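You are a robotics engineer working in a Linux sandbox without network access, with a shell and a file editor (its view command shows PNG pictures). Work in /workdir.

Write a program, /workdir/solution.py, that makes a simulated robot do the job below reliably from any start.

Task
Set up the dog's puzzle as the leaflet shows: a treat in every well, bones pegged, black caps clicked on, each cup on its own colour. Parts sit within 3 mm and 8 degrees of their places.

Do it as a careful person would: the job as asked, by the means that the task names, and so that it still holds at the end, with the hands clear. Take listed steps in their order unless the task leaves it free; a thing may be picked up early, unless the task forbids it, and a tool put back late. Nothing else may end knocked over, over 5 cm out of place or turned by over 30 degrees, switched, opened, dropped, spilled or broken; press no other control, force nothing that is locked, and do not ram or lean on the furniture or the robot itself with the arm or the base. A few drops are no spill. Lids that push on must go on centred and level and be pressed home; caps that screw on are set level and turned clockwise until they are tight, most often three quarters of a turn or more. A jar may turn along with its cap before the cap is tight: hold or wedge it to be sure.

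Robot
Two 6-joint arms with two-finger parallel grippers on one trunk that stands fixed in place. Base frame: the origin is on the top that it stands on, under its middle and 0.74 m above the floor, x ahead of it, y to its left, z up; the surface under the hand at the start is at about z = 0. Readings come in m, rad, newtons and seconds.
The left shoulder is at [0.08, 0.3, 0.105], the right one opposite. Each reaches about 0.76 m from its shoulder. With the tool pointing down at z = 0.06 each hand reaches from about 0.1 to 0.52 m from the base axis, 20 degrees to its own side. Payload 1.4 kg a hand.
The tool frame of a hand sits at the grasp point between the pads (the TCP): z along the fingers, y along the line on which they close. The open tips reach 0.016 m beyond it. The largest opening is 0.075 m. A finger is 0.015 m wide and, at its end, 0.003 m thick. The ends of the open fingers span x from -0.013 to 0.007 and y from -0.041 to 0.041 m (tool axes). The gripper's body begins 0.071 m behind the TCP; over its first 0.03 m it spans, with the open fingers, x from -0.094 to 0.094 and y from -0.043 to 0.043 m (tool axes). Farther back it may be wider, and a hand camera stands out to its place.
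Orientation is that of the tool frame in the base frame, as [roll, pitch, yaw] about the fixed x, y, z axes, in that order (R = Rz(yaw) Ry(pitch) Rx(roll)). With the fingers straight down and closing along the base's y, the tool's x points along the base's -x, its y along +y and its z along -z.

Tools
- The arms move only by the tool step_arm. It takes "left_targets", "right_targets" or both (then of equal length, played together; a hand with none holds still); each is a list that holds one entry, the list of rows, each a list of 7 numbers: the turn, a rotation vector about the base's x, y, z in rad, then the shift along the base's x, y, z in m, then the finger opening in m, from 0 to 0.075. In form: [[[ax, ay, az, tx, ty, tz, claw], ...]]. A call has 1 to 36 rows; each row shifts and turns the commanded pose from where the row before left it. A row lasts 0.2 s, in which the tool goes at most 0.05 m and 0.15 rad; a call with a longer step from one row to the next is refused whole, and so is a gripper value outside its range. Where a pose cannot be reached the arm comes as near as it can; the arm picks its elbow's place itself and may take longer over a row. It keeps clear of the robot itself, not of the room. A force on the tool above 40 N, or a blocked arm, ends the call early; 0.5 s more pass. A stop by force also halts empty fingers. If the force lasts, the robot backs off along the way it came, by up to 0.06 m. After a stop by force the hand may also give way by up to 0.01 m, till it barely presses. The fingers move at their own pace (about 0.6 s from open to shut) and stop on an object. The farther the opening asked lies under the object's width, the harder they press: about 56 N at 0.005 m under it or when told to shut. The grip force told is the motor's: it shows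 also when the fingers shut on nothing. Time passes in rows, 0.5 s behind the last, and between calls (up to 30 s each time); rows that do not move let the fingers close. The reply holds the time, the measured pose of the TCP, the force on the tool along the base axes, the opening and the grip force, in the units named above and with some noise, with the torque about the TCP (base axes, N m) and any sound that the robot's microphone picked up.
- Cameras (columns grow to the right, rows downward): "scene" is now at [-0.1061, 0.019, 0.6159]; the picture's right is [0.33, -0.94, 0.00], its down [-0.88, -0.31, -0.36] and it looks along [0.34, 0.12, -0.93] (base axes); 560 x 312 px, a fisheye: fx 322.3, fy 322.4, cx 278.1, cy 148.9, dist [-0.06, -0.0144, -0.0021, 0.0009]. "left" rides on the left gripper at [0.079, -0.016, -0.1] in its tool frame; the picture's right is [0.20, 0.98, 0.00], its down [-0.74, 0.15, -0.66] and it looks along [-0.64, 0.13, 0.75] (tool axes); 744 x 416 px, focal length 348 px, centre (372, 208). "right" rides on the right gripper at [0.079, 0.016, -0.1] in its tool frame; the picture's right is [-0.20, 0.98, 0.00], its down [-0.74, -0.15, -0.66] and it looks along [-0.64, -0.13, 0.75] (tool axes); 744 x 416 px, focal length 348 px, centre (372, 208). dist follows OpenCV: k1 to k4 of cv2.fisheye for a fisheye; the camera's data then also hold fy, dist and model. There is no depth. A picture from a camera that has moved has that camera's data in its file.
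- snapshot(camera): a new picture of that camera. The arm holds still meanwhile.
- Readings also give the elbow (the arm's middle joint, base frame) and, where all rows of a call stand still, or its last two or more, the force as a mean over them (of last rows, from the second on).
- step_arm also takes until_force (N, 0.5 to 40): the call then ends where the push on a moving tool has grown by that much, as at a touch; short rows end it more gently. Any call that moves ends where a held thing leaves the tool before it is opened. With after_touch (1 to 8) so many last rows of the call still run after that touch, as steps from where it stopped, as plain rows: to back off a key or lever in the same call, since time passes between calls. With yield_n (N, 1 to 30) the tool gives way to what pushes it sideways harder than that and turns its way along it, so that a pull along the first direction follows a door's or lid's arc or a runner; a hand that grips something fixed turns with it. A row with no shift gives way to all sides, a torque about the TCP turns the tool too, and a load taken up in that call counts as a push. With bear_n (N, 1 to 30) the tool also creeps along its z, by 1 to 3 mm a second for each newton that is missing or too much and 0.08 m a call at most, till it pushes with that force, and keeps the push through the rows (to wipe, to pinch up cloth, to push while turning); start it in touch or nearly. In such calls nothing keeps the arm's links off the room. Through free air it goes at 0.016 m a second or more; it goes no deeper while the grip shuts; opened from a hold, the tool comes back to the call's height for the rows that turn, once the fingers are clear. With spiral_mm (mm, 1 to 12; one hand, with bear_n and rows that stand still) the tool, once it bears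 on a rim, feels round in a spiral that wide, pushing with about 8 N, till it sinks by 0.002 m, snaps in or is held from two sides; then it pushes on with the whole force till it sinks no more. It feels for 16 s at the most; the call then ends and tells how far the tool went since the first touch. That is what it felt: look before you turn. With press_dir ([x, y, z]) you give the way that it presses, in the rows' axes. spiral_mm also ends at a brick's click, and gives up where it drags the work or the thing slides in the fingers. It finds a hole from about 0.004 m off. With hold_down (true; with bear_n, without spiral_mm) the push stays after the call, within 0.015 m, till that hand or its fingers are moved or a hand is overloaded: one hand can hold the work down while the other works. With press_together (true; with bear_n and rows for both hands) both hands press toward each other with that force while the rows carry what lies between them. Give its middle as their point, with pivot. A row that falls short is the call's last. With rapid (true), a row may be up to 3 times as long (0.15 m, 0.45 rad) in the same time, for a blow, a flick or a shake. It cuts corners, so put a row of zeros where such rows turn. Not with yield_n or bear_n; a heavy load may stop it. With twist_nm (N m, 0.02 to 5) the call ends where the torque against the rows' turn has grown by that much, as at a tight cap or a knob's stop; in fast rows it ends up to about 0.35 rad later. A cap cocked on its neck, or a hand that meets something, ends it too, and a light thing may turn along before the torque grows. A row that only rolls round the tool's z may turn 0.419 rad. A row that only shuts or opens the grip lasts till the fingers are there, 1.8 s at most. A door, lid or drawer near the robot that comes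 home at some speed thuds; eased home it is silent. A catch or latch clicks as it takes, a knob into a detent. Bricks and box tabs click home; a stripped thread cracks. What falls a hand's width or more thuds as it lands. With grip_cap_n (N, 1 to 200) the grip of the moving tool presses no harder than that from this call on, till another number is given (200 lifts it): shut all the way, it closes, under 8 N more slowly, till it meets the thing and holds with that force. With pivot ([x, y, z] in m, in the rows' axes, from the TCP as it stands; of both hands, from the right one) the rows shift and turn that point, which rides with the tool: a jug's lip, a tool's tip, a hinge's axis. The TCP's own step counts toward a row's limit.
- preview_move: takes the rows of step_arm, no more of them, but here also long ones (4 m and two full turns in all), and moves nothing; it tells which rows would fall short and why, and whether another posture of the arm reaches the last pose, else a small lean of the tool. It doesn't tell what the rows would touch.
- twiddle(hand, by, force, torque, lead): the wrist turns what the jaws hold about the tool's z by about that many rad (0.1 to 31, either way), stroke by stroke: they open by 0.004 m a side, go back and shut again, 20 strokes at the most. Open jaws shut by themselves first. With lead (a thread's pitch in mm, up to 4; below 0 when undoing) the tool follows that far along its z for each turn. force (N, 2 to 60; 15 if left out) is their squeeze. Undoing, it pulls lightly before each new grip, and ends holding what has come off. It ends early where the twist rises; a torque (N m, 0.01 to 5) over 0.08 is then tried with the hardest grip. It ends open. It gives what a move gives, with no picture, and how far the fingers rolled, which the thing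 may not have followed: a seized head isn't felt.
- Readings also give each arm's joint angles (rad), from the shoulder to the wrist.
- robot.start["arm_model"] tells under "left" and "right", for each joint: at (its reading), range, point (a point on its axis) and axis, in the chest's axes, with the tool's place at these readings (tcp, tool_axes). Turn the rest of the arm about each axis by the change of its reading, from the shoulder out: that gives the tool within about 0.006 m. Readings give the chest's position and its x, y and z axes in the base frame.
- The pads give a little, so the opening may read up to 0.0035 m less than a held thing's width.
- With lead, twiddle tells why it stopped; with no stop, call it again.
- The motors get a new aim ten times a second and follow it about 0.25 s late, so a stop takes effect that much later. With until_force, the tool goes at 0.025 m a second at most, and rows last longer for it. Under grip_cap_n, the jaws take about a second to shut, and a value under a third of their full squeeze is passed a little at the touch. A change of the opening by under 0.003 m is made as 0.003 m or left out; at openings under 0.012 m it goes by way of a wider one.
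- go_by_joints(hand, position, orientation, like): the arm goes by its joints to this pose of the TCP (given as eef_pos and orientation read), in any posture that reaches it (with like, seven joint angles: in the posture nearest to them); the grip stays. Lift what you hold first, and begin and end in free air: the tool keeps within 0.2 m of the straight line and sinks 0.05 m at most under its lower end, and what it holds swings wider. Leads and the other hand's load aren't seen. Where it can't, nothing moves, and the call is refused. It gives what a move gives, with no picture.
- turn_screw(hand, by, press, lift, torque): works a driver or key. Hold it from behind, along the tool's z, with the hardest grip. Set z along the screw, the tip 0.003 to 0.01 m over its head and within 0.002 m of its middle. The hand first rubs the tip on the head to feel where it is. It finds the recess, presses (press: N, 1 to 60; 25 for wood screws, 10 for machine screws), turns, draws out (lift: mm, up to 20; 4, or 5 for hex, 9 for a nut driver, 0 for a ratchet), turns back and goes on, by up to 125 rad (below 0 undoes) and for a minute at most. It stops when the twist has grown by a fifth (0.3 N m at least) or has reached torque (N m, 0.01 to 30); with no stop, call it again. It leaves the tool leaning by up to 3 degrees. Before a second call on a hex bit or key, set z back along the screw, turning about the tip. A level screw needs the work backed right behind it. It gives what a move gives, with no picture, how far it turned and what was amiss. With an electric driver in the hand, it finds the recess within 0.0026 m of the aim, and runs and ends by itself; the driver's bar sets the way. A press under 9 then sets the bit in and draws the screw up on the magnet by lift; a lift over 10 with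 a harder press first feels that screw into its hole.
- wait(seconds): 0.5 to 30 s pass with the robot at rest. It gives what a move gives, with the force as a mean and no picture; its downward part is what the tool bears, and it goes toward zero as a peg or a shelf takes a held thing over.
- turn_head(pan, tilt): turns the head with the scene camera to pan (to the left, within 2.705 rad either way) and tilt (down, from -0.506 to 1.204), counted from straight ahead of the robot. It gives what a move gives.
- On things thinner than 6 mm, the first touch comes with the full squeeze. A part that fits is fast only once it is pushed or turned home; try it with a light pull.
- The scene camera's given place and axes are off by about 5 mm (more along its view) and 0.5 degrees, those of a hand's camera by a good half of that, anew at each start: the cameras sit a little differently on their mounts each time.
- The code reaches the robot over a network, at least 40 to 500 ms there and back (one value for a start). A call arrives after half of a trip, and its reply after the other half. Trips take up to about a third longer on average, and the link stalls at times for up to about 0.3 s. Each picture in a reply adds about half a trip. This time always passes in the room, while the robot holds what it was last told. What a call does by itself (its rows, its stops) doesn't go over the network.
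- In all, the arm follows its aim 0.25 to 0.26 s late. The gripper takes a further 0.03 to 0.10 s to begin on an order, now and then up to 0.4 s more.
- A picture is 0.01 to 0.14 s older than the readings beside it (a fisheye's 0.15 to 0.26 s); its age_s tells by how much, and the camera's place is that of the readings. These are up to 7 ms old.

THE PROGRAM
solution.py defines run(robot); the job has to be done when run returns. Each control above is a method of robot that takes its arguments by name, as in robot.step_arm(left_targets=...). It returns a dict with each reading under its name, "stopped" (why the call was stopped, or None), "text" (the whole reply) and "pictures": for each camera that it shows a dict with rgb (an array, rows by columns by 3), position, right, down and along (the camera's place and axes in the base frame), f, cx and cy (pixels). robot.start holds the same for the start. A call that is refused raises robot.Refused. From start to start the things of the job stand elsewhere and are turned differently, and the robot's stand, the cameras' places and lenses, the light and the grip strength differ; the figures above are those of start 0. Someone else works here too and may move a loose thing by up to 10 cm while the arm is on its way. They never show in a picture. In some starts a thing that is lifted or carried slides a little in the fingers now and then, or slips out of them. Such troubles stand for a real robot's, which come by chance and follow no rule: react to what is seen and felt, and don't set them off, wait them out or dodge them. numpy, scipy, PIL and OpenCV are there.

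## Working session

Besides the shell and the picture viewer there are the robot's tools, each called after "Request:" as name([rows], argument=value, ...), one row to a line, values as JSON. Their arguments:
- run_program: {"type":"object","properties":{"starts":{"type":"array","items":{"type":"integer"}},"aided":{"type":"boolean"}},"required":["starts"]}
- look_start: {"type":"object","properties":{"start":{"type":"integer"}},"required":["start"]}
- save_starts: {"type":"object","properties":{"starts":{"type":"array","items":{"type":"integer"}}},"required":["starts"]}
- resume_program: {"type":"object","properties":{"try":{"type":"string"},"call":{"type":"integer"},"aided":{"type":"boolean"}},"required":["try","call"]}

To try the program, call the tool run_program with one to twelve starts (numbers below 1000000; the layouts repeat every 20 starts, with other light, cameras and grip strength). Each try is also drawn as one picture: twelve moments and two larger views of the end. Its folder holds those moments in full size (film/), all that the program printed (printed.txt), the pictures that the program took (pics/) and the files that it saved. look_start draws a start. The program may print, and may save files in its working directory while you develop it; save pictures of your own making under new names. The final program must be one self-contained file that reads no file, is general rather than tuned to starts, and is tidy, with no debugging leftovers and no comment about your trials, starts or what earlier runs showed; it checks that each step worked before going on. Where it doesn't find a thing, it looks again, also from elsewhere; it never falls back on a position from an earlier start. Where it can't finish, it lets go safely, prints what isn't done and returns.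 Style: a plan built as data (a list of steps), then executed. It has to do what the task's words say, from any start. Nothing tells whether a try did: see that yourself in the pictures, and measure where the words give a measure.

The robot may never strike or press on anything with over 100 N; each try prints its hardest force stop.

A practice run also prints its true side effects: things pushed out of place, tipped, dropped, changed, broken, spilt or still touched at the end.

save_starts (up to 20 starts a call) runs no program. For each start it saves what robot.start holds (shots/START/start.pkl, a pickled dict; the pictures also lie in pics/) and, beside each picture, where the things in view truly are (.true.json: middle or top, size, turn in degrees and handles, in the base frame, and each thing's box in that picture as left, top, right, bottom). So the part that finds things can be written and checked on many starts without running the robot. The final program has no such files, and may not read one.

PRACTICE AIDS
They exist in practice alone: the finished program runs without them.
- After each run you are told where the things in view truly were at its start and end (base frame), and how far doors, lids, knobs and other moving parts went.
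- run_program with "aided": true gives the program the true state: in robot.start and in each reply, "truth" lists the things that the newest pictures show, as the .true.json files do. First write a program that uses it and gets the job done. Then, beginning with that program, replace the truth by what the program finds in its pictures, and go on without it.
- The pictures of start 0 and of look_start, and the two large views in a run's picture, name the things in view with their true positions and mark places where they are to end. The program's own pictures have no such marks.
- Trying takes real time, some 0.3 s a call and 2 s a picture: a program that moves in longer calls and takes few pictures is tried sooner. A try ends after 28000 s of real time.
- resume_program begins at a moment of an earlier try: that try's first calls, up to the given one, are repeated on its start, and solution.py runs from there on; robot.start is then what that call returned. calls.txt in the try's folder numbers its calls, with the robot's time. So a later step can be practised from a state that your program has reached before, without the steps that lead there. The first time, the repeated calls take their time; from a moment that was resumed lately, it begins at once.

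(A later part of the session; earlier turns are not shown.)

```bash
cd /workdir; cat src/a_geometry.py src/b_vision.py
```

```text
"""Sets up the dog's puzzle in the leaflet's order: treats, bones, caps, pegs, cups.

The head camera tells roughly where things are. The hand cameras then fit each thing's outline,
and every look at the board also calibrates that arm. Lengths are in m, angles in rad, and a
pose is a pair (position, rotation matrix) in the base frame.
"""
from contextlib import suppress
from copy import copy
from dataclasses import dataclass
from functools import partial
from itertools import islice, permutations, product

import cv2
import numpy as np
from scipy.ndimage import binary_erosion, binary_fill_holes
from scipy.spatial.transform import Rotation

# ---------------------------------------------------------------------------------- geometry

MOST_TROUBLES = 14  #D
def log(*a): pass  #D
def keep(*a, **k): pass  #D
X, Y, Z = np.eye(3)
ORIGIN = np.zeros(3), np.eye(3)


def turn(vector):
    return Rotation.from_rotvec(vector).as_matrix()


def turn_of(matrix):
    return Rotation.from_matrix(matrix).as_rotvec()


def about_x(a):
    c, s = np.cos(a), np.sin(a)
    return np.array([[1, 0, 0], [0, c, -s], [0, s, c]])


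def about_y(a):
    c, s = np.cos(a), np.sin(a)
    return np.array([[c, 0, s], [0, 1, 0], [-s, 0, c]])


def about_z(a):
    c, s = np.cos(a), np.sin(a)
    return np.array([[c, -s, 0], [s, c, 0], [0, 0, 1]])


def norm(v):
    return np.linalg.norm(v, axis=-1)


def dot(a, b):
    return (a * b).sum(-1)


def unit(v):
    return v / (norm(v)[..., None] + 1e-12)


def wrap(a):
    return (a + np.pi) % (2 * np.pi) - np.pi


def heading(v):
    return np.arctan2(v[1], v[0])


def level(a):
    """Level unit vectors with the headings a."""
    return np.stack([np.cos(a), np.sin(a), np.zeros_like(a)], -1)


def angle_between(a, b):
    return np.arccos(np.clip(unit(a) @ unit(b), -1, 1))


def swing(a, b):
    """The least rotation that takes direction a to direction b."""
    axis = np.cross(a, b)
    return turn((unit(axis) if norm(axis) > 1e-9 else X) * angle_between(a, b))


def chain(a, b):
    return a[0] + a[1] @ b[0], a[1] @ b[1]


def inverse(a):
    return -a[1].T @ a[0], a[1].T


def carry(pose, points):
    return np.asarray(points) @ pose[1].T + pose[0]


def shifted(pose, by):
    return pose[0] + by, pose[1]


def nudged(pose, step):
    return pose[0] + step[:3], turn(step[3:]) @ pose[1]


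def difference(a, b):
    return np.concatenate([a[0] - b[0], turn_of(a[1] @ b[1].T)])


def axes_along(up):
    """The axes whose z points along up and whose y is level."""
    return about_z(heading(up)) @ about_y(angle_between(up, Z))


def tool_axes(yaw, lean=0.0):
    """Fingers down, the camera facing along yaw; a lean points the fingers the way it faces."""
    return about_z(yaw) @ about_y(np.pi - lean)


# -------------------------------------------------------------------------------- kinematics

SIDE = {"left": 1.0, "right": -1.0}
UPPER_ARM, FOREARM, ELBOW_BEND, WRIST = 0.264, np.hypot(0.245, 0.06), np.arctan2(0.06, 0.245), 0.074
WRIST_TO_TCP = np.array([0.044, 0.0, 0.1663])
JOINT_LOW = np.array([-2.583, -1.536, ELBOW_BEND + 0.15, -1.536, 0.035, -2.059])
JOINT_HIGH = np.array([3.019, 2.059, 3.054, 1.536, 3.107, 2.059])
FULL_GAP = 0.075
TIP = 0.0165
PAD = np.array([-0.002, 0.0, TIP - 0.005])


def arm_base(hand):
    return np.array([0.06, 0.3 * SIDE[hand], 0.105])


def links(hand, q):
    """The tool's pose, and a point on and the direction of each joint's axis."""
    s = SIDE[hand]
    base = arm_base(hand)
    r1 = about_z(-s * q[0])
    shoulder = base + 0.02 * r1[:, 0]
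    elbow = shoulder + UPPER_ARM * (r1 @ about_y(q[1]))[:, 2]
    r3 = r1 @ about_y(q[1] + q[2] - np.pi / 2)
    wrist = elbow + r3 @ [0.245, 0.0, 0.06]
    r4 = r3 @ about_y(q[3])
    palm = wrist + WRIST * r4[:, 0]
    axes = r4 @ about_z(s * (q[4] - np.pi / 2)) @ about_x(-s * q[5]) @ about_y(np.pi / 2)
    points = np.array([base, shoulder, elbow, wrist, palm, palm])
    directions = np.array([-s * Z, r1[:, 1], r1[:, 1], r1[:, 1], s * r4[:, 2], -s * axes[:, 2]])
    return (palm + axes @ WRIST_TO_TCP, axes), points, directions


def forward(hand, q):
    return links(hand, q)[0]


def solve_joints(hand, pose):
    """The joint angles for a tool pose (or an array of them), elbow up; NaN where the arm is too short."""
    s = SIDE[hand]
    x, y, z = np.moveaxis(pose[0] - pose[1] @ WRIST_TO_TCP - arm_base(hand), -1, 0)
    bearing = np.arctan2(y, x)
    (y_out, y_across, y_up), (z_out, z_across, z_up) = (
        (dot(axis, level(bearing)), dot(axis, level(bearing + np.pi / 2)), axis[..., 2])
        for axis in (pose[1][..., 1], pose[1][..., 2]))
    pitch, side = np.arctan2(-z_up, z_out), np.arcsin(np.clip(z_across, -1, 1))
    out, up = np.hypot(x, y) - 0.02 - WRIST * np.cos(pitch), z + WRIST * np.sin(pitch)
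    cosine = (out**2 + up**2 - UPPER_ARM**2 - FOREARM**2) / (2 * UPPER_ARM * FOREARM)
    fold = np.arccos(np.where(np.abs(cosine) < 1, cosine, np.nan))
    q2 = np.arctan2(out, up) - np.arctan2(FOREARM * np.sin(fold), UPPER_ARM + FOREARM * cosine)
    q3 = fold + ELBOW_BEND
    roll = np.arctan2(y_out * np.sin(pitch) + y_up * np.cos(pitch),
                      y_across * np.cos(side) + (y_up * np.sin(pitch) - y_out * np.cos(pitch)) * np.sin(side))
    return np.stack([-s * bearing, q2, q3, pitch - q2 - q3 + np.pi / 2, np.pi / 2 + s * side, -s * roll], -1)


def joint_margins(q):
    return np.nan_to_num(np.minimum(q - JOINT_LOW, JOINT_HIGH - q), nan=-1.0)


def jacobian(hand, q, point=np.zeros(3)):
    """Shift of a point of the tool and turn of the tool, per joint."""
    pose, points, directions = links(hand, q)
    return np.vstack([np.cross(directions, carry(pose, point) - points).T, directions.T])


def gravity_torques(hand, q):
    pose, points, directions = links(hand, q)
    masses = [((points[1] + points[2]) / 2, 1.2, 2), ((points[2] + points[3]) / 2, 1.0, 3),
              (points[4], 0.7, 4), (points[4] + pose[1] @ [0.01, 0.0, 0.07], 0.6, 6)]
    torques = np.zeros(6)
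    for centre, kg, n in masses:
        lever = centre - points[:n]
        torques[:n] += 9.81 * kg * (lever[:, 0] * directions[:n, 1] - lever[:, 1] * directions[:n, 0])
    return torques


# ------------------------------------------------------------------------ pictures and colours

# name: (middle hue, hue half-width, saturation range, brightness range)
COLOURS = {
    "blue": (211, 18, (0.22, 1.1), (0.10, 1.1)),
    "green": (128, 28, (0.28, 1.1), (0.08, 1.1)),
    "red": (1, 15, (0.33, 1.1), (0.12, 1.1)),
    "yellow": (50, 9, (0.36, 1.1), (0.12, 1.1)),
    "purple": (272, 26, (0.22, 1.1), (0.10, 1.1)),
    "orange": (24, 9, (0.62, 1.1), (0.15, 1.1)),
    "glossy orange": (22, 11, (0.3, 1.1), (0.1, 1.1)),
    "tan": (38, 9, (0.30, 0.90), (0.12, 1.1)),
    "biscuit": (37, 7.5, (0.33, 0.68), (0.12, 1.1)),
    "marrow": (6, 18, (0.30, 1.1), (0.08, 0.70)),
    "white": (0, 999, (-1, 0.22), (0.42, 1.1)),
    "ivory": (0, 999, (-1, 0.25), (0.27, 1.1)),
    "black": (0, 999, (-1, 0.30), (-1, 0.36)),
    "glossy black": (0, 999, (-1, 0.58), (-1, 0.38)),
    "grey": (0, 999, (-1, 0.28), (-1, 0.52)),
    "dark": (0, 999, (-1, 1.1), (-1, 0.42)),
    "warm": (32, 18, (0.2, 1.1), (0.12, 1.1)),
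    "wood": (30, 11, (0.16, 0.72), (0.12, 1.1)),
    "neutral": (0, 999, (-1, 0.25), (0.14, 1.1)),
    "any": (0, 999, (-1, 1.1), (-1, 1.1)),
}
COLOUR_INDEX = {name: i for i, name in enumerate(COLOURS)}
COLOUR_TABLE = np.array([[h, w, *s, *v] for h, w, s, v in COLOURS.values()], np.float32)
# By how much a part differs in hue, saturation and log brightness from a ground of a like colour.
CONTRASTS = {"white": (np.inf, np.inf, 0.3), "ivory": (np.inf, np.inf, 0.3),
             "black": (np.inf, np.inf, -0.5), "glossy black": (np.inf, np.inf, -0.3),
             "tan": (6, 0.2, np.inf), "biscuit": (6, 0.2, np.inf), "glossy orange": (-12, 0.25, np.inf)}
CONTRAST = np.array([CONTRASTS.get(name, (np.inf,) * 3) for name in COLOURS], np.float32)
CLEAR_STEP = np.array([{"tan": 8, "glossy black": 11}.get(name, 14) for name in COLOURS], np.float32)


def to_hsv(rgb):
    return cv2.cvtColor(np.float32(rgb).reshape(1, -1, 3) / 255, cv2.COLOR_RGB2HSV).reshape(rgb.shape)


def likeness(hsv, colour):
    """How well colours match a named colour (or an array of colour numbers), from 0 to 1."""
    row = COLOUR_TABLE[COLOUR_INDEX[colour] if isinstance(colour, str) else colour]
    hue, width, s_low, s_high, v_low, v_high = np.moveaxis(row, -1, 0)
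    h, s, v = np.moveaxis(hsv, -1, 0)
    inside = np.minimum.reduce([(width - np.abs((h - hue + 180) % 360 - 180)) / 6, (s - s_low) / 0.1,
                                (s_high - s) / 0.1, (v - v_low) / 0.1, (v_high - v) / 0.1])
    return np.clip(inside + 0.5, 0, 1)


def sample(image, pixels):
    flat = np.float32(pixels).reshape(-1, pixels.shape[-2], 2)
    values = cv2.remap(image, flat, None, cv2.INTER_LINEAR, borderMode=cv2.BORDER_REPLICATE)
    return values.reshape(pixels.shape[:-1] + image.shape[2:])


class View:
    """A picture, the pose of its camera, and a mask of the pixels that the robot hides."""

    def __init__(self, picture, pose=None):
        self.rgb = cv2.GaussianBlur(np.float32(picture["rgb"]), (0, 0), 0.6)
        self.hsv = to_hsv(self.rgb)
        axes = np.array([picture["right"], picture["down"], picture["along"]]).T
        self.pose = pose or (np.array(picture["position"]), turn(turn_of(axes)))
        self.focal = np.array([picture["f"], picture.get("fy", picture["f"])])
        self.centre = np.array([picture["cx"], picture["cy"]]) - 0.5
        self.fisheye = [*picture["dist"][::-1], 1.0] if "dist" in picture else None
        self.hidden = np.zeros(self.rgb.shape[:2], np.uint8)

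    def project(self, points):
        local = (np.asarray(points) - self.pose[0]) @ self.pose[1]
        if self.fisheye is None:
            scale = 1 / np.maximum(local[..., 2], 0.005)
        else:
            radius = norm(local[..., :2]) + 1e-9
            angle = np.minimum(np.arctan2(radius, local[..., 2]), 1.5)
            scale = angle * np.polyval(self.fisheye, angle**2) / radius
        return local[..., :2] * scale[..., None] * self.focal + self.centre

    def on_plane(self, pixels, height):
        """Where the rays through pixels meet a level plane."""
        flat = (np.asarray(pixels, float) - self.centre) / self.focal
        if self.fisheye is not None:
            angle = radius = norm(flat) + 1e-9
            for _ in range(8):
                angle = radius / np.polyval(self.fisheye, angle**2)
            flat = flat * (np.tan(angle) / radius)[..., None]
        rays = np.concatenate([flat, np.ones_like(flat[..., :1])], -1) @ self.pose[1].T
        return self.pose[0] + rays * (height - self.pose[0][2]) / np.minimum(rays[..., 2:], -0.05)

    def seen_from(self, pose):
        """A copy with another pose and a mask of its own."""
        other = copy(self)
        other.pose, other.hidden = pose, self.hidden.copy()
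        return other

    def hide(self, points, margin=0):
        """Masks the hull of the points."""
        hull = cv2.convexHull(np.int32(np.clip(self.project(points), -5000, 5000).round()))
        cv2.fillConvexPoly(self.hidden, hull, 1)
        if margin:
            cv2.polylines(self.hidden, [hull], True, 1, 2 * margin)

    def hide_line(self, points):
        """Masks a closed line."""
        cv2.polylines(self.hidden, [np.int32(np.clip(self.project(points), -5000, 5000).round())], True, 1, 3)

    def shows(self, pixels, border=4):
        size = np.array(self.hidden.shape[::-1])
        column, row = np.moveaxis(np.clip(pixels.round(), 0, size - 1).astype(int), -1, 0)
        return ((pixels >= border) & (pixels < size - border)).all(-1) & (self.hidden[row, column] == 0)


# ------------------------------------------------------------------------------ outline fitting

def edge(points, tangents, outward, inner, outer="any"):
    """Outline samples: point, tangent, outward direction, and the colours inside and outside."""
    columns = np.broadcast_arrays(points, tangents, outward)
    colours = np.tile([COLOUR_INDEX[inner], COLOUR_INDEX[outer]], (len(points), 1))
    return np.hstack([*columns, colours])


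def line(a, b, outward, count, inner, outer="any"):
    a, b = np.array(a, float), np.array(b, float)
    points = a + np.outer((np.arange(count) + 0.5) / count, b - a)
    return edge(points, unit(b - a), np.array(outward, float), inner, outer)


def circle(centre, radius, count, inner, outer="any"):
    outward = level((np.arange(count) + 0.5) * 2 * np.pi / count)
    return edge(np.array(centre) + radius * outward, np.cross(Z, outward), outward, inner, outer)


def behind_column(points, eye, foot, radius, height):
    """Which points an upright cylinder hides from the eye."""
    rays = eye - points
    offset = points[:, :2] - foot[:2]
    a, b = (rays[:, :2] ** 2).sum(1) + 1e-12, (rays[:, :2] * offset).sum(1)
    root = b**2 - a * ((offset**2).sum(1) - radius**2)
    half = np.sqrt(np.maximum(root, 0))
    enter, leave = np.maximum((-b - half) / a, 0), (-b + half) / a
    return ((root > 0) & (leave > 0) & (points[:, 2] + enter * rays[:, 2] < foot[2] + height)
            & (points[:, 2] + leave * rays[:, 2] > foot[2]))


def cast(view, outline, pose):
    """The samples of an outline that a view shows: points, pixels, outward normals, colours."""
    samples = outline(carry(inverse(pose), view.pose[0]))
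    points = carry(pose, samples[:, :3])
    pixels = view.project(points)
    along, out = (view.project(points + 1e-4 * samples[:, i:i + 3] @ pose[1].T) - pixels for i in (3, 6))
    normals = unit(along[:, ::-1] * [1, -1])
    normals *= np.where((normals * out).sum(1) < 0, -1, 1)[:, None]
    seen = view.shows(pixels)
    return points[seen], pixels[seen], normals[seen], samples[seen, 9:].astype(int)


def stands_out(inside, outside, colour, strict=0.6):
    """How well a colour passes for that of a part which stands out from its ground, from 0 to 1."""
    change = inside - outside
    change[..., 2] = np.log((inside[..., 2] + 0.02) / (outside[..., 2] + 0.02))
    contrast = np.clip((change / CONTRAST[colour]).sum(-1), -0.5, 1)
    return likeness(inside, colour) * np.maximum(1 - strict * likeness(outside, colour) * (1 - contrast), 0)


def edge_strength(before, after, inside, outside, colours):
    """Colour step between two sides of an edge, and how well the sides have the right colours."""
    inner, outer = colours[:, :1], colours[:, 1:]
    match = np.where(outer == COLOUR_INDEX["any"], stands_out(inside, outside, inner), likeness(inside, inner) * likeness(outside, outer))
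    return norm(after - before), match


def find_edges(view, pixels, normals, colours, reach):
    """How far along its normal each sample's edge lies, and how clear it is (0 to 1)."""
    offsets = np.arange(-reach - 3.5, reach + 3.6, 0.5)
    across = pixels[:, None] + normals[:, None] * offsets[:, None]
    rgb = sample(view.rgb, across)
    hsv = to_hsv(rgb)
    step, match = edge_strength(rgb[:, 3:-7], rgb[:, 7:-3], hsv[:, :-10], hsv[:, 10:], colours)
    offsets = offsets[5:-5]
    peak = np.zeros(step.shape, bool)
    peak[:, 1:-1] = (step[:, 1:-1] >= step[:, :-2]) & (step[:, 1:-1] > step[:, 2:])
    clear = peak * view.shows(across[:, 5:-5], border=0) * match * step**2 / (step**2 + CLEAR_STEP[colours[:, :1]] ** 2)
    best = np.clip((clear * step**0.3 * np.exp(-0.5 * (offsets / reach) ** 2)).argmax(1), 2, len(offsets) - 3)
    rows = np.arange(len(best))
    a, b, c = (step[rows, best + i] for i in (-2, 0, 2))
    fine = np.clip((a - c) / (2 * np.minimum(a - 2 * b + c, -1e-6)), -1, 1)
    return offsets[best] + fine, clear[rows, best]


@dataclass
class Fit:
    pose: tuple
    score: float = 0.0
    count: int = 0
    information: np.ndarray = None


def spread(*sigmas):
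    """The information matrix of independent errors."""
    return np.diag(1 / np.array(sigmas, float) ** 2)


def fit_outline(views, outline, pose, information, reaches, prior=None):
    """Moves a pose till the outline lies on the edges in the views, held loosely to a prior."""
    prior = prior or pose
    fit = Fit(pose)
    for reach in reaches:
        rows, offsets, clear = [], [], []
        for view in views:
            points, pixels, normals, colours = cast(view, outline, pose)
            if len(points):
                offset, clarity = find_edges(view, pixels, normals, colours, reach)
                slope = np.stack([((view.project(points + 1e-5 * a) - pixels) * normals).sum(1) / 1e-5
                                  for a in (X, Y, Z)], 1)
                rows.append(np.hstack([slope, np.cross(points - pose[0], slope)]))
                offsets.append(offset)
                clear.append(clarity)
        if sum(map(len, rows)) < 10:
            return Fit(pose)
        rows, offsets, clear = np.vstack(rows), np.concatenate(offsets), np.concatenate(clear)
        step = np.zeros(6)
        for width in (reach / 2, reach / 3, reach / 4):
            weights = clear / (1 + ((offsets - rows @ step) / width) ** 2) / max(1.0, reach / 3) ** 2
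            seen = (rows.T * weights) @ rows
            step = np.linalg.solve(seen + information,
                                   (rows.T * weights) @ offsets - information @ difference(pose, prior))
        pose = nudged(pose, step)
        agree = clear * np.exp(-0.5 * ((offsets - rows @ step) / 0.8) ** 2)
        fit = Fit(pose, agree.mean(), len(agree), seen)
    return fit


def camera_seen(view, fit, truth):
    """The camera's true pose and its covariance, from the fit of a thing whose pose is known."""
    camera = chain(truth, chain(inverse(fit.pose), view.pose))
    lever = np.eye(6)
    lever[:3, 3:] = np.cross(np.eye(3), camera[0] - truth[0]).T
    return camera, lever @ np.linalg.inv(fit.information + np.eye(6)) @ lever.T


def search_shifts(view, outline, pose, span, stride=2.0):
    """Scores the outline at shifts within span pixels; gives the shifts and their scores."""
    _, pixels, normals, colours = cast(view, outline, pose)
    steps = np.arange(-span, span + 0.1, stride)
    shifts = np.stack(np.meshgrid(steps, steps), -1).reshape(-1, 2)
    if len(pixels) < 10:
        return shifts, np.zeros(len(shifts))
    thin = slice(None, None, 1 + len(pixels) // 160)
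    depth = np.clip(norm(pixels.std(0)) / 5, 1.3, 2.5)
    pixels, normals, colours = pixels[thin, None] + shifts, normals[thin, None], colours[thin]
    before, after = (sample(view.rgb, pixels + side * normals) for side in (-depth, depth))
    step, match = edge_strength(before, after, to_hsv(before), to_hsv(after), colours)
    seen = view.shows(pixels)
    return shifts, (seen * match * step**2 / (step**2 + 25.0**2)).sum(0) / (0.7 * seen.sum(0) + 0.3 * len(seen))


# ------------------------------------------------------------------------- the board and the hand

MAT_TOP, BOARD_TOP = 0.009, 0.039
BOARD_HALF = np.array([0.09, 0.14])
RINGS = [np.array([-0.052, y, 0.0]) for y in (0.102, 0.034, -0.034, -0.102)]
POSTS = [np.array([0.052, y, 0.0]) for y in (0.068, -0.068)]
BONE_WELLS = [post + Y * side for post in POSTS for side in (0.036, -0.036)]
PEG_HOLES = [post - X * 0.032 for post in POSTS]
RING_RADIUS, COLLAR_RADIUS, COLLAR_BORE, COLLAR_HEIGHT = 0.026, 0.0175, 0.01315, 0.0074
WELL_RADIUS, HOLE_RADIUS, CHAMFER = 0.01258, 0.00435, 0.00125
POST_RADIUS, POST_HEIGHT = 0.0051, 0.036
CUP_COLOURS = ("purple", "yellow", "red", "green")


def board_outline(ring_colours):
    def outline(eye):
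        parts = []
        for ring, colour in zip(RINGS, ring_colours):
            rim = circle(ring + Z * 0.0001, RING_RADIUS, 48, colour, "blue")
            parts.append(rim[~behind_column(rim[:, :3], eye, ring, COLLAR_RADIUS + 0.001, COLLAR_HEIGHT + 0.001)])
        for centre, radius, count in [(c, WELL_RADIUS, 32) for c in BONE_WELLS] + [(c, HOLE_RADIUS, 16) for c in PEG_HOLES]:
            rim = circle(centre, radius, count, "dark", "blue")
            rays = eye - rim[:, :3]
            near = (rays * rim[:, 6:9]).sum(1) > rays[:, 2]
            rim[:, :3] += CHAMFER * np.where(near[:, None], rim[:, 6:9], -Z)
            parts.append(rim)
        for post in POSTS:
            for side in (-1, 1):
                out = level(heading(eye - post) + side * np.arccos(min(POST_RADIUS / norm((eye - post)[:2]), 1)))
                foot = post + POST_RADIUS * out
                parts.append(line(foot + Z * 0.002, foot + Z * (POST_HEIGHT - 0.003), out, 14, "white"))
        corners = [np.append(BOARD_HALF * signs, 0) for signs in ((1, 1), (-1, 1), (-1, -1), (1, -1))]
        for a, b in zip(corners, corners[1:] + corners[:1]):
            parts.append(line(a, b, np.cross(b - a, Z), 40, "blue"))
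        return np.vstack(parts)
    return outline


# Corners of a finger in the tool frame; y counts outward from its pad.
PAD_TIP_NEAR, PAD_TIP_FAR = np.array([0.0052, 0.0005, TIP]), np.array([-0.0079, 0.0005, TIP])
PAD_ROOT_NEAR, PAD_ROOT_FAR = np.array([0.0052, 0.0005, -0.0395]), np.array([-0.0478, 0.0005, -0.0395])
BACK_TIP, BACK_KINK = np.array([0.0052, 0.0033, TIP]), np.array([0.0067, 0.0073, -0.0129])
BACK_ROOT, BACK_HEEL = np.array([0.0067, 0.0225, -0.0495]), np.array([0.0067, 0.026, -0.07])
CAMERA_MOUNT = {"left": (np.array([0.079, -0.016, -0.1]), turn([-0.5996, -0.488, 1.3036])),
                "right": (np.array([0.079, 0.016, -0.1]), turn([-0.5147, -0.6322, 1.6899]))}


def on_finger(points, side, gap):
    return (np.array(points) + Y * gap / 2) * [1, side, 1]


def finger_outline(gap):
    def outline(eye):
        parts = []
        for side in (1, -1):
            edges = [(BACK_TIP, BACK_KINK, Y, 12), (BACK_KINK, BACK_ROOT, Y, 20), (PAD_TIP_NEAR, BACK_TIP, Z, 3)]
            if side * eye[1] < gap / 2 - 0.002:
                edges += [(PAD_TIP_FAR, PAD_ROOT_FAR, -X, 24), (PAD_TIP_FAR, PAD_TIP_NEAR, Z, 6)]
            else:
                edges += [(PAD_TIP_NEAR, PAD_ROOT_NEAR, -Y, 24)]
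            for a, b, outward, count in edges:
                trim = unit(b - a) * 0.001 + (b - a) * 0.05
                a, b = on_finger([a + trim, b - trim - (b - a) * 0.08 * (count > 12)], side, gap)
                parts.append(line(a, b, outward * [1, side, 1], count, "grey"))
        return np.vstack(parts)
    return outline


def hide_fingers(view, pose, gap):
    far_kink = BACK_KINK * [0, 1, 1] - X * 0.025
    end = [PAD_TIP_NEAR, PAD_TIP_FAR, BACK_TIP, BACK_KINK, far_kink, PAD_ROOT_NEAR, PAD_ROOT_FAR]
    root = [BACK_KINK, far_kink, BACK_ROOT, BACK_HEEL, PAD_ROOT_FAR, PAD_ROOT_NEAR - Z * 0.04]
    for side, piece in product((1, -1), (end, root)):
        view.hide(carry(pose, on_finger(piece, side, gap)), margin=2)
    view.hide(carry(pose, list(product((0.007, -0.06), (-0.06, 0.06), (-0.06, -0.09)))), margin=2)
```

```bash
cd /workdir; cat src/d_survey.py
```

```text
# ------------------------------------------------------------------------------ looking around

CELL = 0.002
MAP_X, MAP_Y = np.arange(0.66, -0.07, -CELL), np.arange(0.9, -0.9, -CELL)
MAP = np.stack([*np.meshgrid(MAP_X, MAP_Y, indexing="ij"), np.zeros((len(MAP_X), len(MAP_Y)))], -1)
BALL = unit(np.array([p for p in product((-1, 0, 1), repeat=3) if any(p)], float))


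def map_point(column, row, height=0.0):
    return np.array([MAP_X[0] - CELL * row, MAP_Y[0] - CELL * column, height])


def map_cell(point):
    """The row and the column of a point."""
    return tuple(np.clip(np.round(([MAP_X[0], MAP_Y[0]] - point[:2]) / CELL).astype(int), 0, np.array(MAP.shape[:2]) - 1))


def disc(cells):
    return cv2.getStructuringElement(cv2.MORPH_ELLIPSE, (cells, cells))


def smooth(image, metres):
    return cv2.GaussianBlur(image, (0, 0), metres / CELL)


def opened(mask, cells):
    return cv2.morphologyEx(np.uint8(mask), cv2.MORPH_OPEN, disc(cells)) > 0


def grown(mask, cells):
    return cv2.dilate(np.uint8(mask), disc(cells)) > 0


def blobs(mask):
    """The connected parts of a mask as arrays of (column, row), the largest first."""
    _, labels = cv2.connectedComponents(np.uint8(mask))
    rows, columns = np.nonzero(labels)
    order = np.argsort(labels[rows, columns], kind="stable")
    cuts = np.flatnonzero(np.diff(labels[rows, columns][order])) + 1
    parts = np.split(np.stack([columns, rows], 1)[order], cuts)
    return sorted((part for part in parts if len(part)), key=len, reverse=True)


def from_above(view, height):
    """The picture laid out on a level plane, and which cells of that map the view shows."""
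    pixels = view.project(MAP + Z * height)
    ahead = (MAP + Z * height - view.pose[0]) @ view.pose[1][:, 2] > 0.02
    return sample(view.rgb, pixels), view.shows(pixels, border=1) & ahead


def hide_arm(view, hand, q):
    pose, points, _ = links(hand, q)
    base, shoulder, elbow, wrist, palm, _ = points
    bend = elbow + 0.06 * unit(np.cross(np.cross(wrist - elbow, shoulder - elbow), -(wrist - elbow)))
    for a, b in [(base * [1, 1, 0], shoulder), (shoulder, elbow), (elbow, bend), (bend, wrist), (wrist, palm),
                 (palm, carry(pose, [-0.044, 0, -0.09]))]:
        for part in np.linspace(0, 0.75, 4):
            view.hide(np.vstack([a + (b - a) * t + 0.05 * BALL for t in (part, part + 0.25)]))
    view.hide(carry(pose, list(product((-0.1, 0.11), (-0.055, 0.055), (-0.13, -0.06)))))
    view.hide(carry(pose, [*product((-0.06, 0.02), (-0.07, 0.07), [-0.06]), *product((-0.02, 0.02), (-0.055, 0.055), [0.03])]))


def level_pose(pose, height):
    return np.append(pose[0][:2], height), about_z(heading(pose[1][:, 0]))


def turned_in_view(view, pose, shift, roll=0.0):
    """The pose at which a thing shows shifted by some pixels, and rolled about the line of sight."""
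    sight = pose[0] - view.pose[0]
    target = view.on_plane(view.project(pose[0]) + shift, pose[0][2]) - view.pose[0]
    rotation = swing(sight, target) @ turn(roll * unit(sight))
    return view.pose[0] + rotation @ sight, rotation @ pose[1]


def find_board(view):
    """The board's rough pose and the colours of its rings, or None."""
    rgb, seen = from_above(view, BOARD_TOP)
    blue = blobs(opened(seen & (likeness(to_hsv(rgb), "blue") > 0.5), 3))
    if not blue or len(blue[0]) * CELL**2 < 1.5 * BOARD_HALF.prod():
        return None
    corners = np.array([map_point(*c, BOARD_TOP) for c in cv2.boxPoints(cv2.minAreaRect(np.float32(blue[0])))])
    short = min(corners[1] - corners[0], corners[2] - corners[1], key=norm)
    annulus = np.vstack([r * level(np.arange(16) * np.pi / 8) for r in (0.017, 0.022)])
    options = []
    for yaw in (heading(short), heading(-short)):
        pose = corners.mean(0), about_z(yaw)
        hsv = sample(view.hsv, view.project(carry(pose, np.array(RINGS)[:, None] + annulus)))
        match = np.array([likeness(hsv, colour).mean(1) for colour in CUP_COLOURS])
        order = max(permutations(range(4)), key=lambda p: match[p, range(4)].sum())
        options.append((match[order, range(4)].sum(), pose, [CUP_COLOURS[i] for i in order]))
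    return max(options, key=lambda option: option[0])[1:]


def fit_board(view, outline, pose, information, span, rolls=(0.0,)):
    """Fits the board, which may show up to span pixels off."""
    options = []
    for roll in rolls:
        shifts, scores = search_shifts(view, outline, turned_in_view(view, pose, 0, roll), span, max(2.0, span / 24))
        options.append((scores.max(), turned_in_view(view, pose, shifts[scores.argmax()], roll)))
    start = max(options, key=lambda option: option[0])[1]
    reaches = (12, 8, 5, 3, 2, 2) if view.fisheye is None else (4, 3, 2, 2)
    return fit_outline([view], outline, start, information, reaches, prior=pose)


def filled(cells):
    """The mask of the hull of some map cells."""
    return cv2.fillConvexPoly(np.zeros(MAP.shape[:2], np.uint8), cv2.convexHull(np.int32(cells)), 1) > 0


def within(box, points, margin=0.0):
    """Which points lie over a box (pose, half sizes)."""
    return (np.abs(carry(inverse(box[0]), points))[..., :2] < box[1][:2] + margin).all(-1)


def board_box(board):
    return shifted(board, -Z * BOARD_TOP / 2), np.append(BOARD_HALF, BOARD_TOP / 2)


class Table:
    """What stays on the table: the mat, the leaflet and other clutter, read from head camera views."""
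    CLUTTER_HEIGHT, LEAFLET_LEAN = 0.1, 0.38

    def __init__(self, views, board):
        rgb, seen = from_above(views[0], MAT_TOP / 2)
        for view in views[1:]:
            other, also = from_above(view, MAT_TOP / 2)
            rgb, seen = np.where(seen[..., None], rgb, other), seen | also
        hsv = to_hsv(smooth(rgb, 0.002))
        wood, grey, white = (seen & (likeness(hsv, colour) > 0.5) for colour in ("wood", "neutral", "white"))
        self.top = filled(np.vstack([b for b in blobs(opened(wood, 9)) if len(b) > 6000]))
        trunk = TRUNK.distances(MAP.reshape(-1, 3) + Z * 0.03, floor=-1)
        self.trunk = trunk.reshape(seen.shape) < 0.007
        self.mat = self.fit_mat(smooth(np.float32(wood) - grey, 0.002), board)
        logs = np.log(smooth(rgb, 0.002) + 12)
        grain = np.abs(logs - smooth(logs, 0.008))
        tint = np.abs((logs - smooth(logs, 0.008)) @ [1, -1, 0])
        odd = (np.abs((hsv[..., 0] - np.median(hsv[wood, 0]) + 180) % 360 - 180) > 7.5) | (hsv[..., 1] < 0.16)
        odd |= (grain[..., 1] > 0.13) | (smooth(tint, 0.003) > 0.035)
        odd &= seen & ~within(self.mat, MAP, 0.004) & ~grown(self.trunk, 15)
        free = views[0].seen_from(views[0].pose)
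        for kind, pose, score in spot_large_parts(free, self.top, self.mat, CUPS.values(), False):
            if score > (0.6 if kind.shape.colour == "yellow" else 0.45):
                free.hide(carry(pose, kind.shape.corners), margin=2)
        odd &= from_above(free, MAT_TOP / 2)[1] | ~from_above(views[0], MAT_TOP / 2)[1]
        self.boxes, self.columns, self.clutter = [], [], np.zeros_like(seen)
        for cells in blobs(binary_fill_holes(opened(smooth(np.float32(odd), 0.007) > 0.5, 19))):
            if len(cells) * CELL**2 > 0.005:
                mask = np.zeros_like(seen)
                mask[cells[:, 1], cells[:, 0]] = True
                self.clutter |= mask
                paper = MAP[opened(mask & white & odd & within(self.mat, MAP * Y + X * self.mat[0][0][0]), 3)] + Z * MAT_TOP / 2
                if len(paper) < len(cells) / 2 or not self.add_leaflet(paper, views[0].pose[0]):
                    self.add_heap(mask)

    @staticmethod
    def fit_mat(woodiness, board):
        """The rectangle round the board along whose sides most grey gives way to wood."""
        slopes = -np.dstack([*np.gradient(woodiness), 0 * woodiness]) @ board[1]
        border = norm(slopes) > 0.1
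        local, slopes, options = carry(inverse(board), MAP[border]), slopes[border], []
        for yaw in np.arange(-0.3, 0.3, 0.004):
            sides, votes = [], 0
            for axis, sign in product((0, 1), (-1, 1)):
                outward = sign * about_z(yaw)[:, axis]
                counts, bounds = np.histogram(local @ outward, np.arange(BOARD_HALF[axis], 0.55, CELL), weights=slopes @ outward)
                counts = np.convolve(counts, [1, 2, 2, 2, 1], "same")
                sides.append(sign * (bounds[counts.argmax()] + CELL / 2))
                votes += counts.max()
            options.append((votes, yaw, np.reshape(sides, (2, 2))))
        _, yaw, sides = max(options, key=lambda option: option[0])
        axes = board[1] @ about_z(yaw)
        return (board[0] * [1, 1, 0] + axes[:, :2] @ sides.mean(1), axes), np.append(np.ptp(sides, axis=1) / 2, MAT_TOP)

    def add_leaflet(self, points, eye):
        """Takes a wide white patch behind the mat for the leaflet, which leans back. Tells whether it did."""
        near = np.percentile(carry(inverse(self.mat[0]), points)[:, 0], 1)
        foot = chain(self.mat[0], (X * near, about_y(self.LEAFLET_LEAN)))
        points, eye = carry(inverse(foot), points), carry(inverse(foot), eye)
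        across = (eye + (points - eye) * eye[0] / (eye[0] - points[:, :1]))[:, 1]
        left, right = np.percentile(across, [0.3, 99.7])
        if near < 0.1 or right - left < 0.2:
            return False
        half = np.array([0.08, (right - left) / 2 + 0.004, 0.3])
        self.boxes.append(((carry(foot, [half[0] - 0.003, (left + right) / 2, 0.9 * half[2]]), foot[1]), half))
        return True

    def add_heap(self, mask):
        """Something of unknown shape, taken to be highest in its middle. Its fringe may be just shadow."""
        depth = cv2.distanceTransform(np.uint8(mask), cv2.DIST_L2, 3)[::8, ::8] * CELL
        for point, inward in zip(MAP[::8, ::8][depth > 0.005], depth[depth > 0.005]):
            self.columns.append([*point[:2], 0.011, min(0.025 + 2.2 * inward, self.CLUTTER_HEIGHT), inward > 0.025])

    def heights(self, point, board, margin=0.0):
        """The heights of the surfaces that may lie under a point known to within the margin."""
        found = []
        for box, height in ((board_box(board), BOARD_TOP), (self.mat, MAT_TOP)):
            if within(box, point, margin):
                found.append(height)
            if within(box, point, -margin):
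                return found
        return found + [0.0]


def standing_out(channel, size, radius, spare=1):
    """By how much each spot of a map exceeds its surroundings all round, but for some spare directions."""
    steps = np.round(level(np.arange(12) * np.pi / 6)[:, :2] * radius / CELL).astype(int)
    around = np.array([np.roll(blurred, step, (0, 1)) for blurred in [smooth(channel, 0.003)] for step in steps])
    return np.maximum(smooth(channel, size) - np.sort(around, axis=0)[-1 - spare], 0)


def spot_small_parts(view, allowed):
    """Treats by their red core or pale body, caps as dark spots, pegs as orange ones: (kind, point, score)."""
    rgb, seen = from_above(view, 0.024)
    red, green, blue = np.log(np.moveaxis(rgb, -1, 0) + 12)
    middle, wide = to_hsv(smooth(rgb, 0.003)), to_hsv(smooth(rgb, 0.006))
    pale = np.minimum(green, green - 2 * (0.4 - red + blue))
    core = standing_out(red - green, 0.002, 0.01) * likeness(wide, "warm")
    body = standing_out(pale, 0.005, 0.023) * likeness(wide, "warm")
    orange = standing_out(red - (green + blue) / 2, 0.005, 0.022, 2) * likeness(middle, "orange")
    evidence = {TREAT: core / 0.2 + body / 0.5 - np.maximum(orange - 0.3, 0) * 8,
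                CAP: standing_out(-np.maximum.reduce([red, green, blue]), 0.005, 0.025) * likeness(middle, "black") / 0.5,
                PEG: orange / 0.45}
    for kind, score in evidence.items():
        peaks = (score >= cv2.dilate(score, disc(15))) & (score > 0.12) & allowed & ~grown(~seen, 7)
        for row, column in np.argwhere(peaks):
            yield kind, map_point(column, row, 0.024), np.tanh(score[row, column])


def attitudes(kind, fallen):
    """Ways in which a part may rest on a level surface."""
    if not kind.round:
        return [about_z(a) @ about_y(flip) for a in np.arange(24) * np.pi / 12 for flip in (0, np.pi)[:1 + fallen]]
    sides = [lying(kind, a) for a in np.arange(6 if kind.reversible else 12) * np.pi / 6]
    return [np.eye(3)] + (sides + [about_y(np.pi)][kind.reversible:] if fallen else [])


def seeds(cells, area):
    """The middle of a patch and, if it is larger than one part, points spread over it."""
    found = [cells.mean(0)]
    for _ in range(min(int(1.5 * len(cells) * CELL**2 / area), 8) if len(cells) * CELL**2 > area else 0):
        far = cells[norm(cells[:, None] - np.array(found)).min(1).argmax()]
        found.append(cells[norm(cells - far) * CELL < 0.8 * np.sqrt(area)].mean(0))
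    return [map_point(*seed, MAT_TOP) for seed in found]


def spot_large_parts(view, allowed, mat, kinds, fallen):
    """Cups and bones, by their outline at patches of their colour: (kind, pose, score)."""
    rgb, seen = from_above(view, 0.024)
    hsv = to_hsv(rgb)
    on_mat = hsv[within(mat, MAP) & seen, 2]
    pale = min(1.4 * np.median(on_mat), 0.85) if len(on_mat) > 1000 else 0.55
    for kind in kinds:
        coloured = (likeness(hsv, kind.shape.colour) > 0.5) & (hsv[..., 2] > pale * (kind is BONE))
        for cells in blobs(opened(allowed & seen & binary_fill_holes(coloured), 9))[:5]:
            for centre in seeds(cells, 0.007 if kind is BONE else 0.0035):
                span, options = norm(view.project(centre + 0.026 * X) - view.project(centre)), []
                for axes in attitudes(kind, fallen):
                    pose = resting(kind, centre, axes)
                    shifts, scores = search_shifts(view, kind.shape, pose, span, span / 8)
                    position = view.on_plane(view.project(pose[0]) + shifts[scores.argmax()], pose[0][2])
                    options.append((kind, (position, axes), scores.max()))
                for _, pose, _ in sorted(options, key=lambda option: -option[2])[:3]:
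                    pose = fit_outline([view], kind.shape, pose, spread(0.01, 0.01, 0.001, 0.01, 0.01, 0.2), (4, 3, 2)).pose
                    options.append((kind, pose, search_shifts(view, kind.shape, pose, 0)[1][0]))
                yield max(options, key=lambda option: option[2])


def overlap(a, b):
    """Whether two parts are too near each other to be both there."""
    return norm((a.pose[0] - b.pose[0])[:2]) < 0.4 * (a.kind.width + b.kind.width) + 0.024 * (a.kind is b.kind is BONE)


def spot_parts(view, kinds, table, board, seated, untouched):
    """Everything in a view that may be a loose part. Once parts have been handled, they may have fallen anywhere."""
    allowed = ~grown(~table.top, 25) & ~table.trunk & grown(~table.clutter, 19)
    if untouched:
        allowed &= ~within(board_box(board), MAP, -0.004)
    found = [(kind, (point - Z * 0.004, np.eye(3)), score) for kind, point, score in spot_small_parts(view, allowed) if kind in kinds]
    found += spot_large_parts(view, allowed & ~table.clutter, table.mat,
                              [kind for kind in (BONE, *CUPS.values()) if kind in kinds], not untouched)
    fringe, parts = grown(table.clutter, 9), []
    for kind, pose, score in sorted(found, key=lambda spot: -spot[2]):
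        pixel = view.project(pose[0])
        ground = max(table.heights(pose[0], board)[0], MAT_TOP * within(table.mat, pose[0], 0.015))
        part = Part(kind, (view.on_plane(pixel, resting(kind, Z * ground, pose[1])[0][2]), pose[1]), score)
        if ground == BOARD_TOP and kind in (TREAT, CAP) or fringe[map_cell(view.on_plane(pixel, MAT_TOP / 2))] and kind not in CUPS.values():
            part.score *= 0.4
        is_ring = kind not in (TREAT, PEG) and norm(carry(board, RINGS) - view.on_plane(pixel, BOARD_TOP)).min() < RING_RADIUS
        if not is_ring and not any(overlap(part, other) for other in parts if other.kind is kind):
            parts.append(part)
    free = view.seen_from(view.pose)
    for part in seated:
        free.hide(carry(part.pose, part.kind.shape.corners), margin=1)
    parts = [part for part in parts if free.shows(view.project(part.pose[0]), border=1)]
    for kind in (*CUPS.values(), PEG, BONE, TREAT, CAP):
        missing = KIT[kind] - sum(part.kind is kind for part in seated)
        for part in sorted((part for part in parts if part.kind is kind), key=lambda part: -part.score):
            if not free.shows(view.project(part.pose[0]), border=1):
                part.score *= 0.3
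            elif missing <= 0:
                part.score = 0.4 + (part.score - 0.4) * (0.1 if part.score > 0.4 else 1)
            elif part.score > 0.45:
                missing -= 1
                free.hide(carry(part.pose, kind.shape.corners), margin=1)
    return [part for part in parts if part.score > 0.15]


# --------------------------------------------------------------------------------- looking closely

def in_sight(view, points):
    """Which points a hand camera sees well enough to make out a part."""
    return view.shows(view.project(points), border=25) & (norm(points - view.pose[0]) < 0.35)


def refined(view, kind, pose, loose=0.0):
    """Fits a resting part; a loose one may lie higher or lower, and lean more."""
    lean = 0.03 + 0.3 * loose
    prior = spread(0.01, 0.01, 0.001 + 0.004 * loose, lean, lean, 0.2)
    fit = fit_outline([view], kind.shape, pose, prior, (5, 3, 2, 2))
    part = Part(kind, (fit.pose[0], axes_along(fit.pose[1][:, 2]) if kind.round else fit.pose[1]))
    shown = fit.count / len(kind.shape(carry(inverse(fit.pose), view.pose[0])))
    part.score = fit.score * min(1, shown / 0.7)
    if kind in (TREAT, CAP):
        part.score += face_evidence(view, part) * min(1, part.score / 0.3)
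    return part


def face_evidence(view, part):
    """What the colour of a treat or a cap, and the end of it that shows, add to the score of its fit.

    That end is evenly lit, and has a dark core or bore unless it is a cap's top.
    """
    def colour(pixels):
        return to_hsv(np.median(sample(view.rgb, pixels[None])[0], 0))

    around, middle = level(np.arange(24) * np.pi / 12), view.project(part.pose[0])
    size = 0.011 * view.focal[0] / norm(part.pose[0] - view.pose[0])
    body, ground = (np.vstack([middle + around[:, :2] * size * scale for scale in scales]) for scales in ([0.7], [1.7, 2.2]))
    wood = likeness(sample(view.hsv, ground[None])[0], "wood") > 0.5
    body, ground = colour(body), colour(ground[wood] if part.kind is TREAT and wood.mean() > 0.15 else ground)
    own = COLOUR_INDEX["black" if part.kind is CAP else "biscuit"]
    facing = unit(carry(inverse(part.pose), view.pose[0]))[2]
    rings = view.project(carry(part.pose, np.array([0.0025, 0.0055, 0.0078])[:, None, None] * around + Z * np.sign(facing) * part.kind.half))
    shade = np.log(sample(view.rgb, rings)[..., 1] + 6)
    shows = np.clip((abs(facing) - 0.15) / 0.25, 0, 1)
    end = np.clip((np.median(shade[2]) - np.median(shade[0]) - 0.25) / 0.2, -1, 1)
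    if part.kind is TREAT:
        return 0.3 * (stands_out(body, ground, own, 1.0) - 0.8) + 0.15 * shows * end
    if facing > 0:
        end = np.clip((0.3 - np.ptp(np.percentile(shade, [8, 92]))) / 0.15, -1, 1)
    elif facing < -0.5:
        end = min(end, 4 * stands_out(colour(rings[2]), ground, own, 1.0) - 2.5)
    return 0.3 * (stands_out(body, ground, own, 1.0) - 1) + 0.13 * (shows * end + 0.7 * shows - 0.9)


def measure(view, guess, span, table, board):
    """The best fit of a part that lies within span of the guess, in any way in which it may rest."""
    kind, centre = guess.kind, guess.pose[0]
    pixel, reach = view.project(centre), span * view.focal[0] / norm(centre - view.pose[0])

    def placed(axes, ground):
        height = resting(kind, Z * ground, axes)[0][2]
        shifts, scores = search_shifts(view, kind.shape, (view.on_plane(pixel, height), axes), reach, max(2.0, reach / 14))
        return scores.max(), (view.on_plane(pixel + shifts[scores.argmax()], height), axes)

    def fitted(pose, loose):
        part = refined(view, kind, pose, loose)
        lowest = carry(part.pose, kind.shape.corners)[:, 2].min()
        sag = min((height - lowest for height in table.heights(part.pose[0], board, 0.008 + kind.width * loose)), key=abs)
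        part.sag = sag * (abs(sag) < 0.007)
        part.pose = shifted(part.pose, Z * part.sag)
        part.score -= 0.08 * loose + 0.15 * (abs(sag) > 0.004)
        if guess.doubt < 0.006 and not kind.reversible:
            part.score += 0.03 * part.pose[1][:, 2] @ guess.pose[1][:, 2]
        return part

    def best_of(ways, count, loose):
        options = sorted((placed(axes, ground) for axes, ground in ways), key=lambda option: -option[0])
        return [fitted(pose, loose) for _, pose in options[:count]]

    grounds = table.heights(centre, board, span + kind.width / 2)
    parts = best_of(product(attitudes(kind, True), grounds), 9, 0.0)
    if guess.doubt < 0.004:
        parts += best_of([(guess.pose[1], carry(guess.pose, kind.shape.corners)[:, 2].min())], 1, float(guess.tilt > 0.1))
    if len(grounds) > 1 or grounds[0] == BOARD_TOP:
        base = np.eye(3) if kind.round else max(parts, key=lambda part: part.score).pose[1]
        leaning = [turn(level(a) * lean) @ base for a in np.arange(8) * np.pi / 4 for lean in ((0.25, 0.45, 0.65) if kind.round else (0.12, 0.25))]
        parts += best_of(product(leaning, grounds), 9, 1.0)
    log('   options', *['%.2f t%d z%d' % (p.score, np.degrees(p.tilt), p.pose[0][2] * 1000) for p in parts])  #D
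    return max(parts, key=lambda part: part.score)


def well_is_filled(view, seat, rim):
    """Whether a well shows the warm colour of a treat's top, which may lie in deep shade."""
    points = carry(seat, np.vstack([r * level(np.arange(16) * np.pi / 8) for r in (0.002, 0.004, 0.006, 0.008)]) + Z * TREAT.half)
    rays = view.pose[0] - points
    mouth = points + rays * (rim - points[:, 2:]) / rays[:, 2:]
    pixels = view.project(points[norm((mouth - seat[0])[:, :2]) < WELL_RADIUS - 0.002])
    pixels = pixels[view.shows(pixels)]
    if len(pixels) < 8:
        return False
    red, _, blue = sample(view.rgb, pixels).T + 6
    log('   well', len(pixels), np.percentile(red / blue, [10, 25, 50, 90]).round(2).tolist(), int(red.mean()))  #D
    return np.percentile(red / blue, 25) > 1.3


def measure_held(view, mount, part):
    """The fit of a held part in the tool's frame. It is taken to have slid or swung only where that fits clearly better."""
    def slid(pitch):
        pose = part.pose[0], about_y(pitch) @ part.pose[1]
        shifts, scores = search_shifts(view, part.kind.shape, pose, 30)
        best = (scores * (1 - norm(shifts) / 150)).argmax()
        return scores[best] * (1 - 0.2 * abs(pitch)), shifted(pose, view.pose[1][:, :2] @ shifts[best] * metres)

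    def fitted(pose):
        return fit_outline([view], part.kind.shape, pose, spread(0.002, 0.0005, 0.0015, 0.04, 0.1, 0.06), (6, 4, 3, 2, 2),
                           prior=(part.pose[0], pose[1]))

    view, metres = view.seen_from(mount), norm(part.pose[0] - mount[0]) / view.focal[0]
    near, far = fitted(part.pose), fitted(max(map(slid, (-0.5, -0.25, 0, 0.25, 0.5)), key=lambda option: option[0])[1])
    fit = far if far.score > near.score + 0.08 + 0.3 * norm(difference(far.pose, near.pose)[3:]) else near
    return Part(part.kind, fit.pose, fit.score)
```

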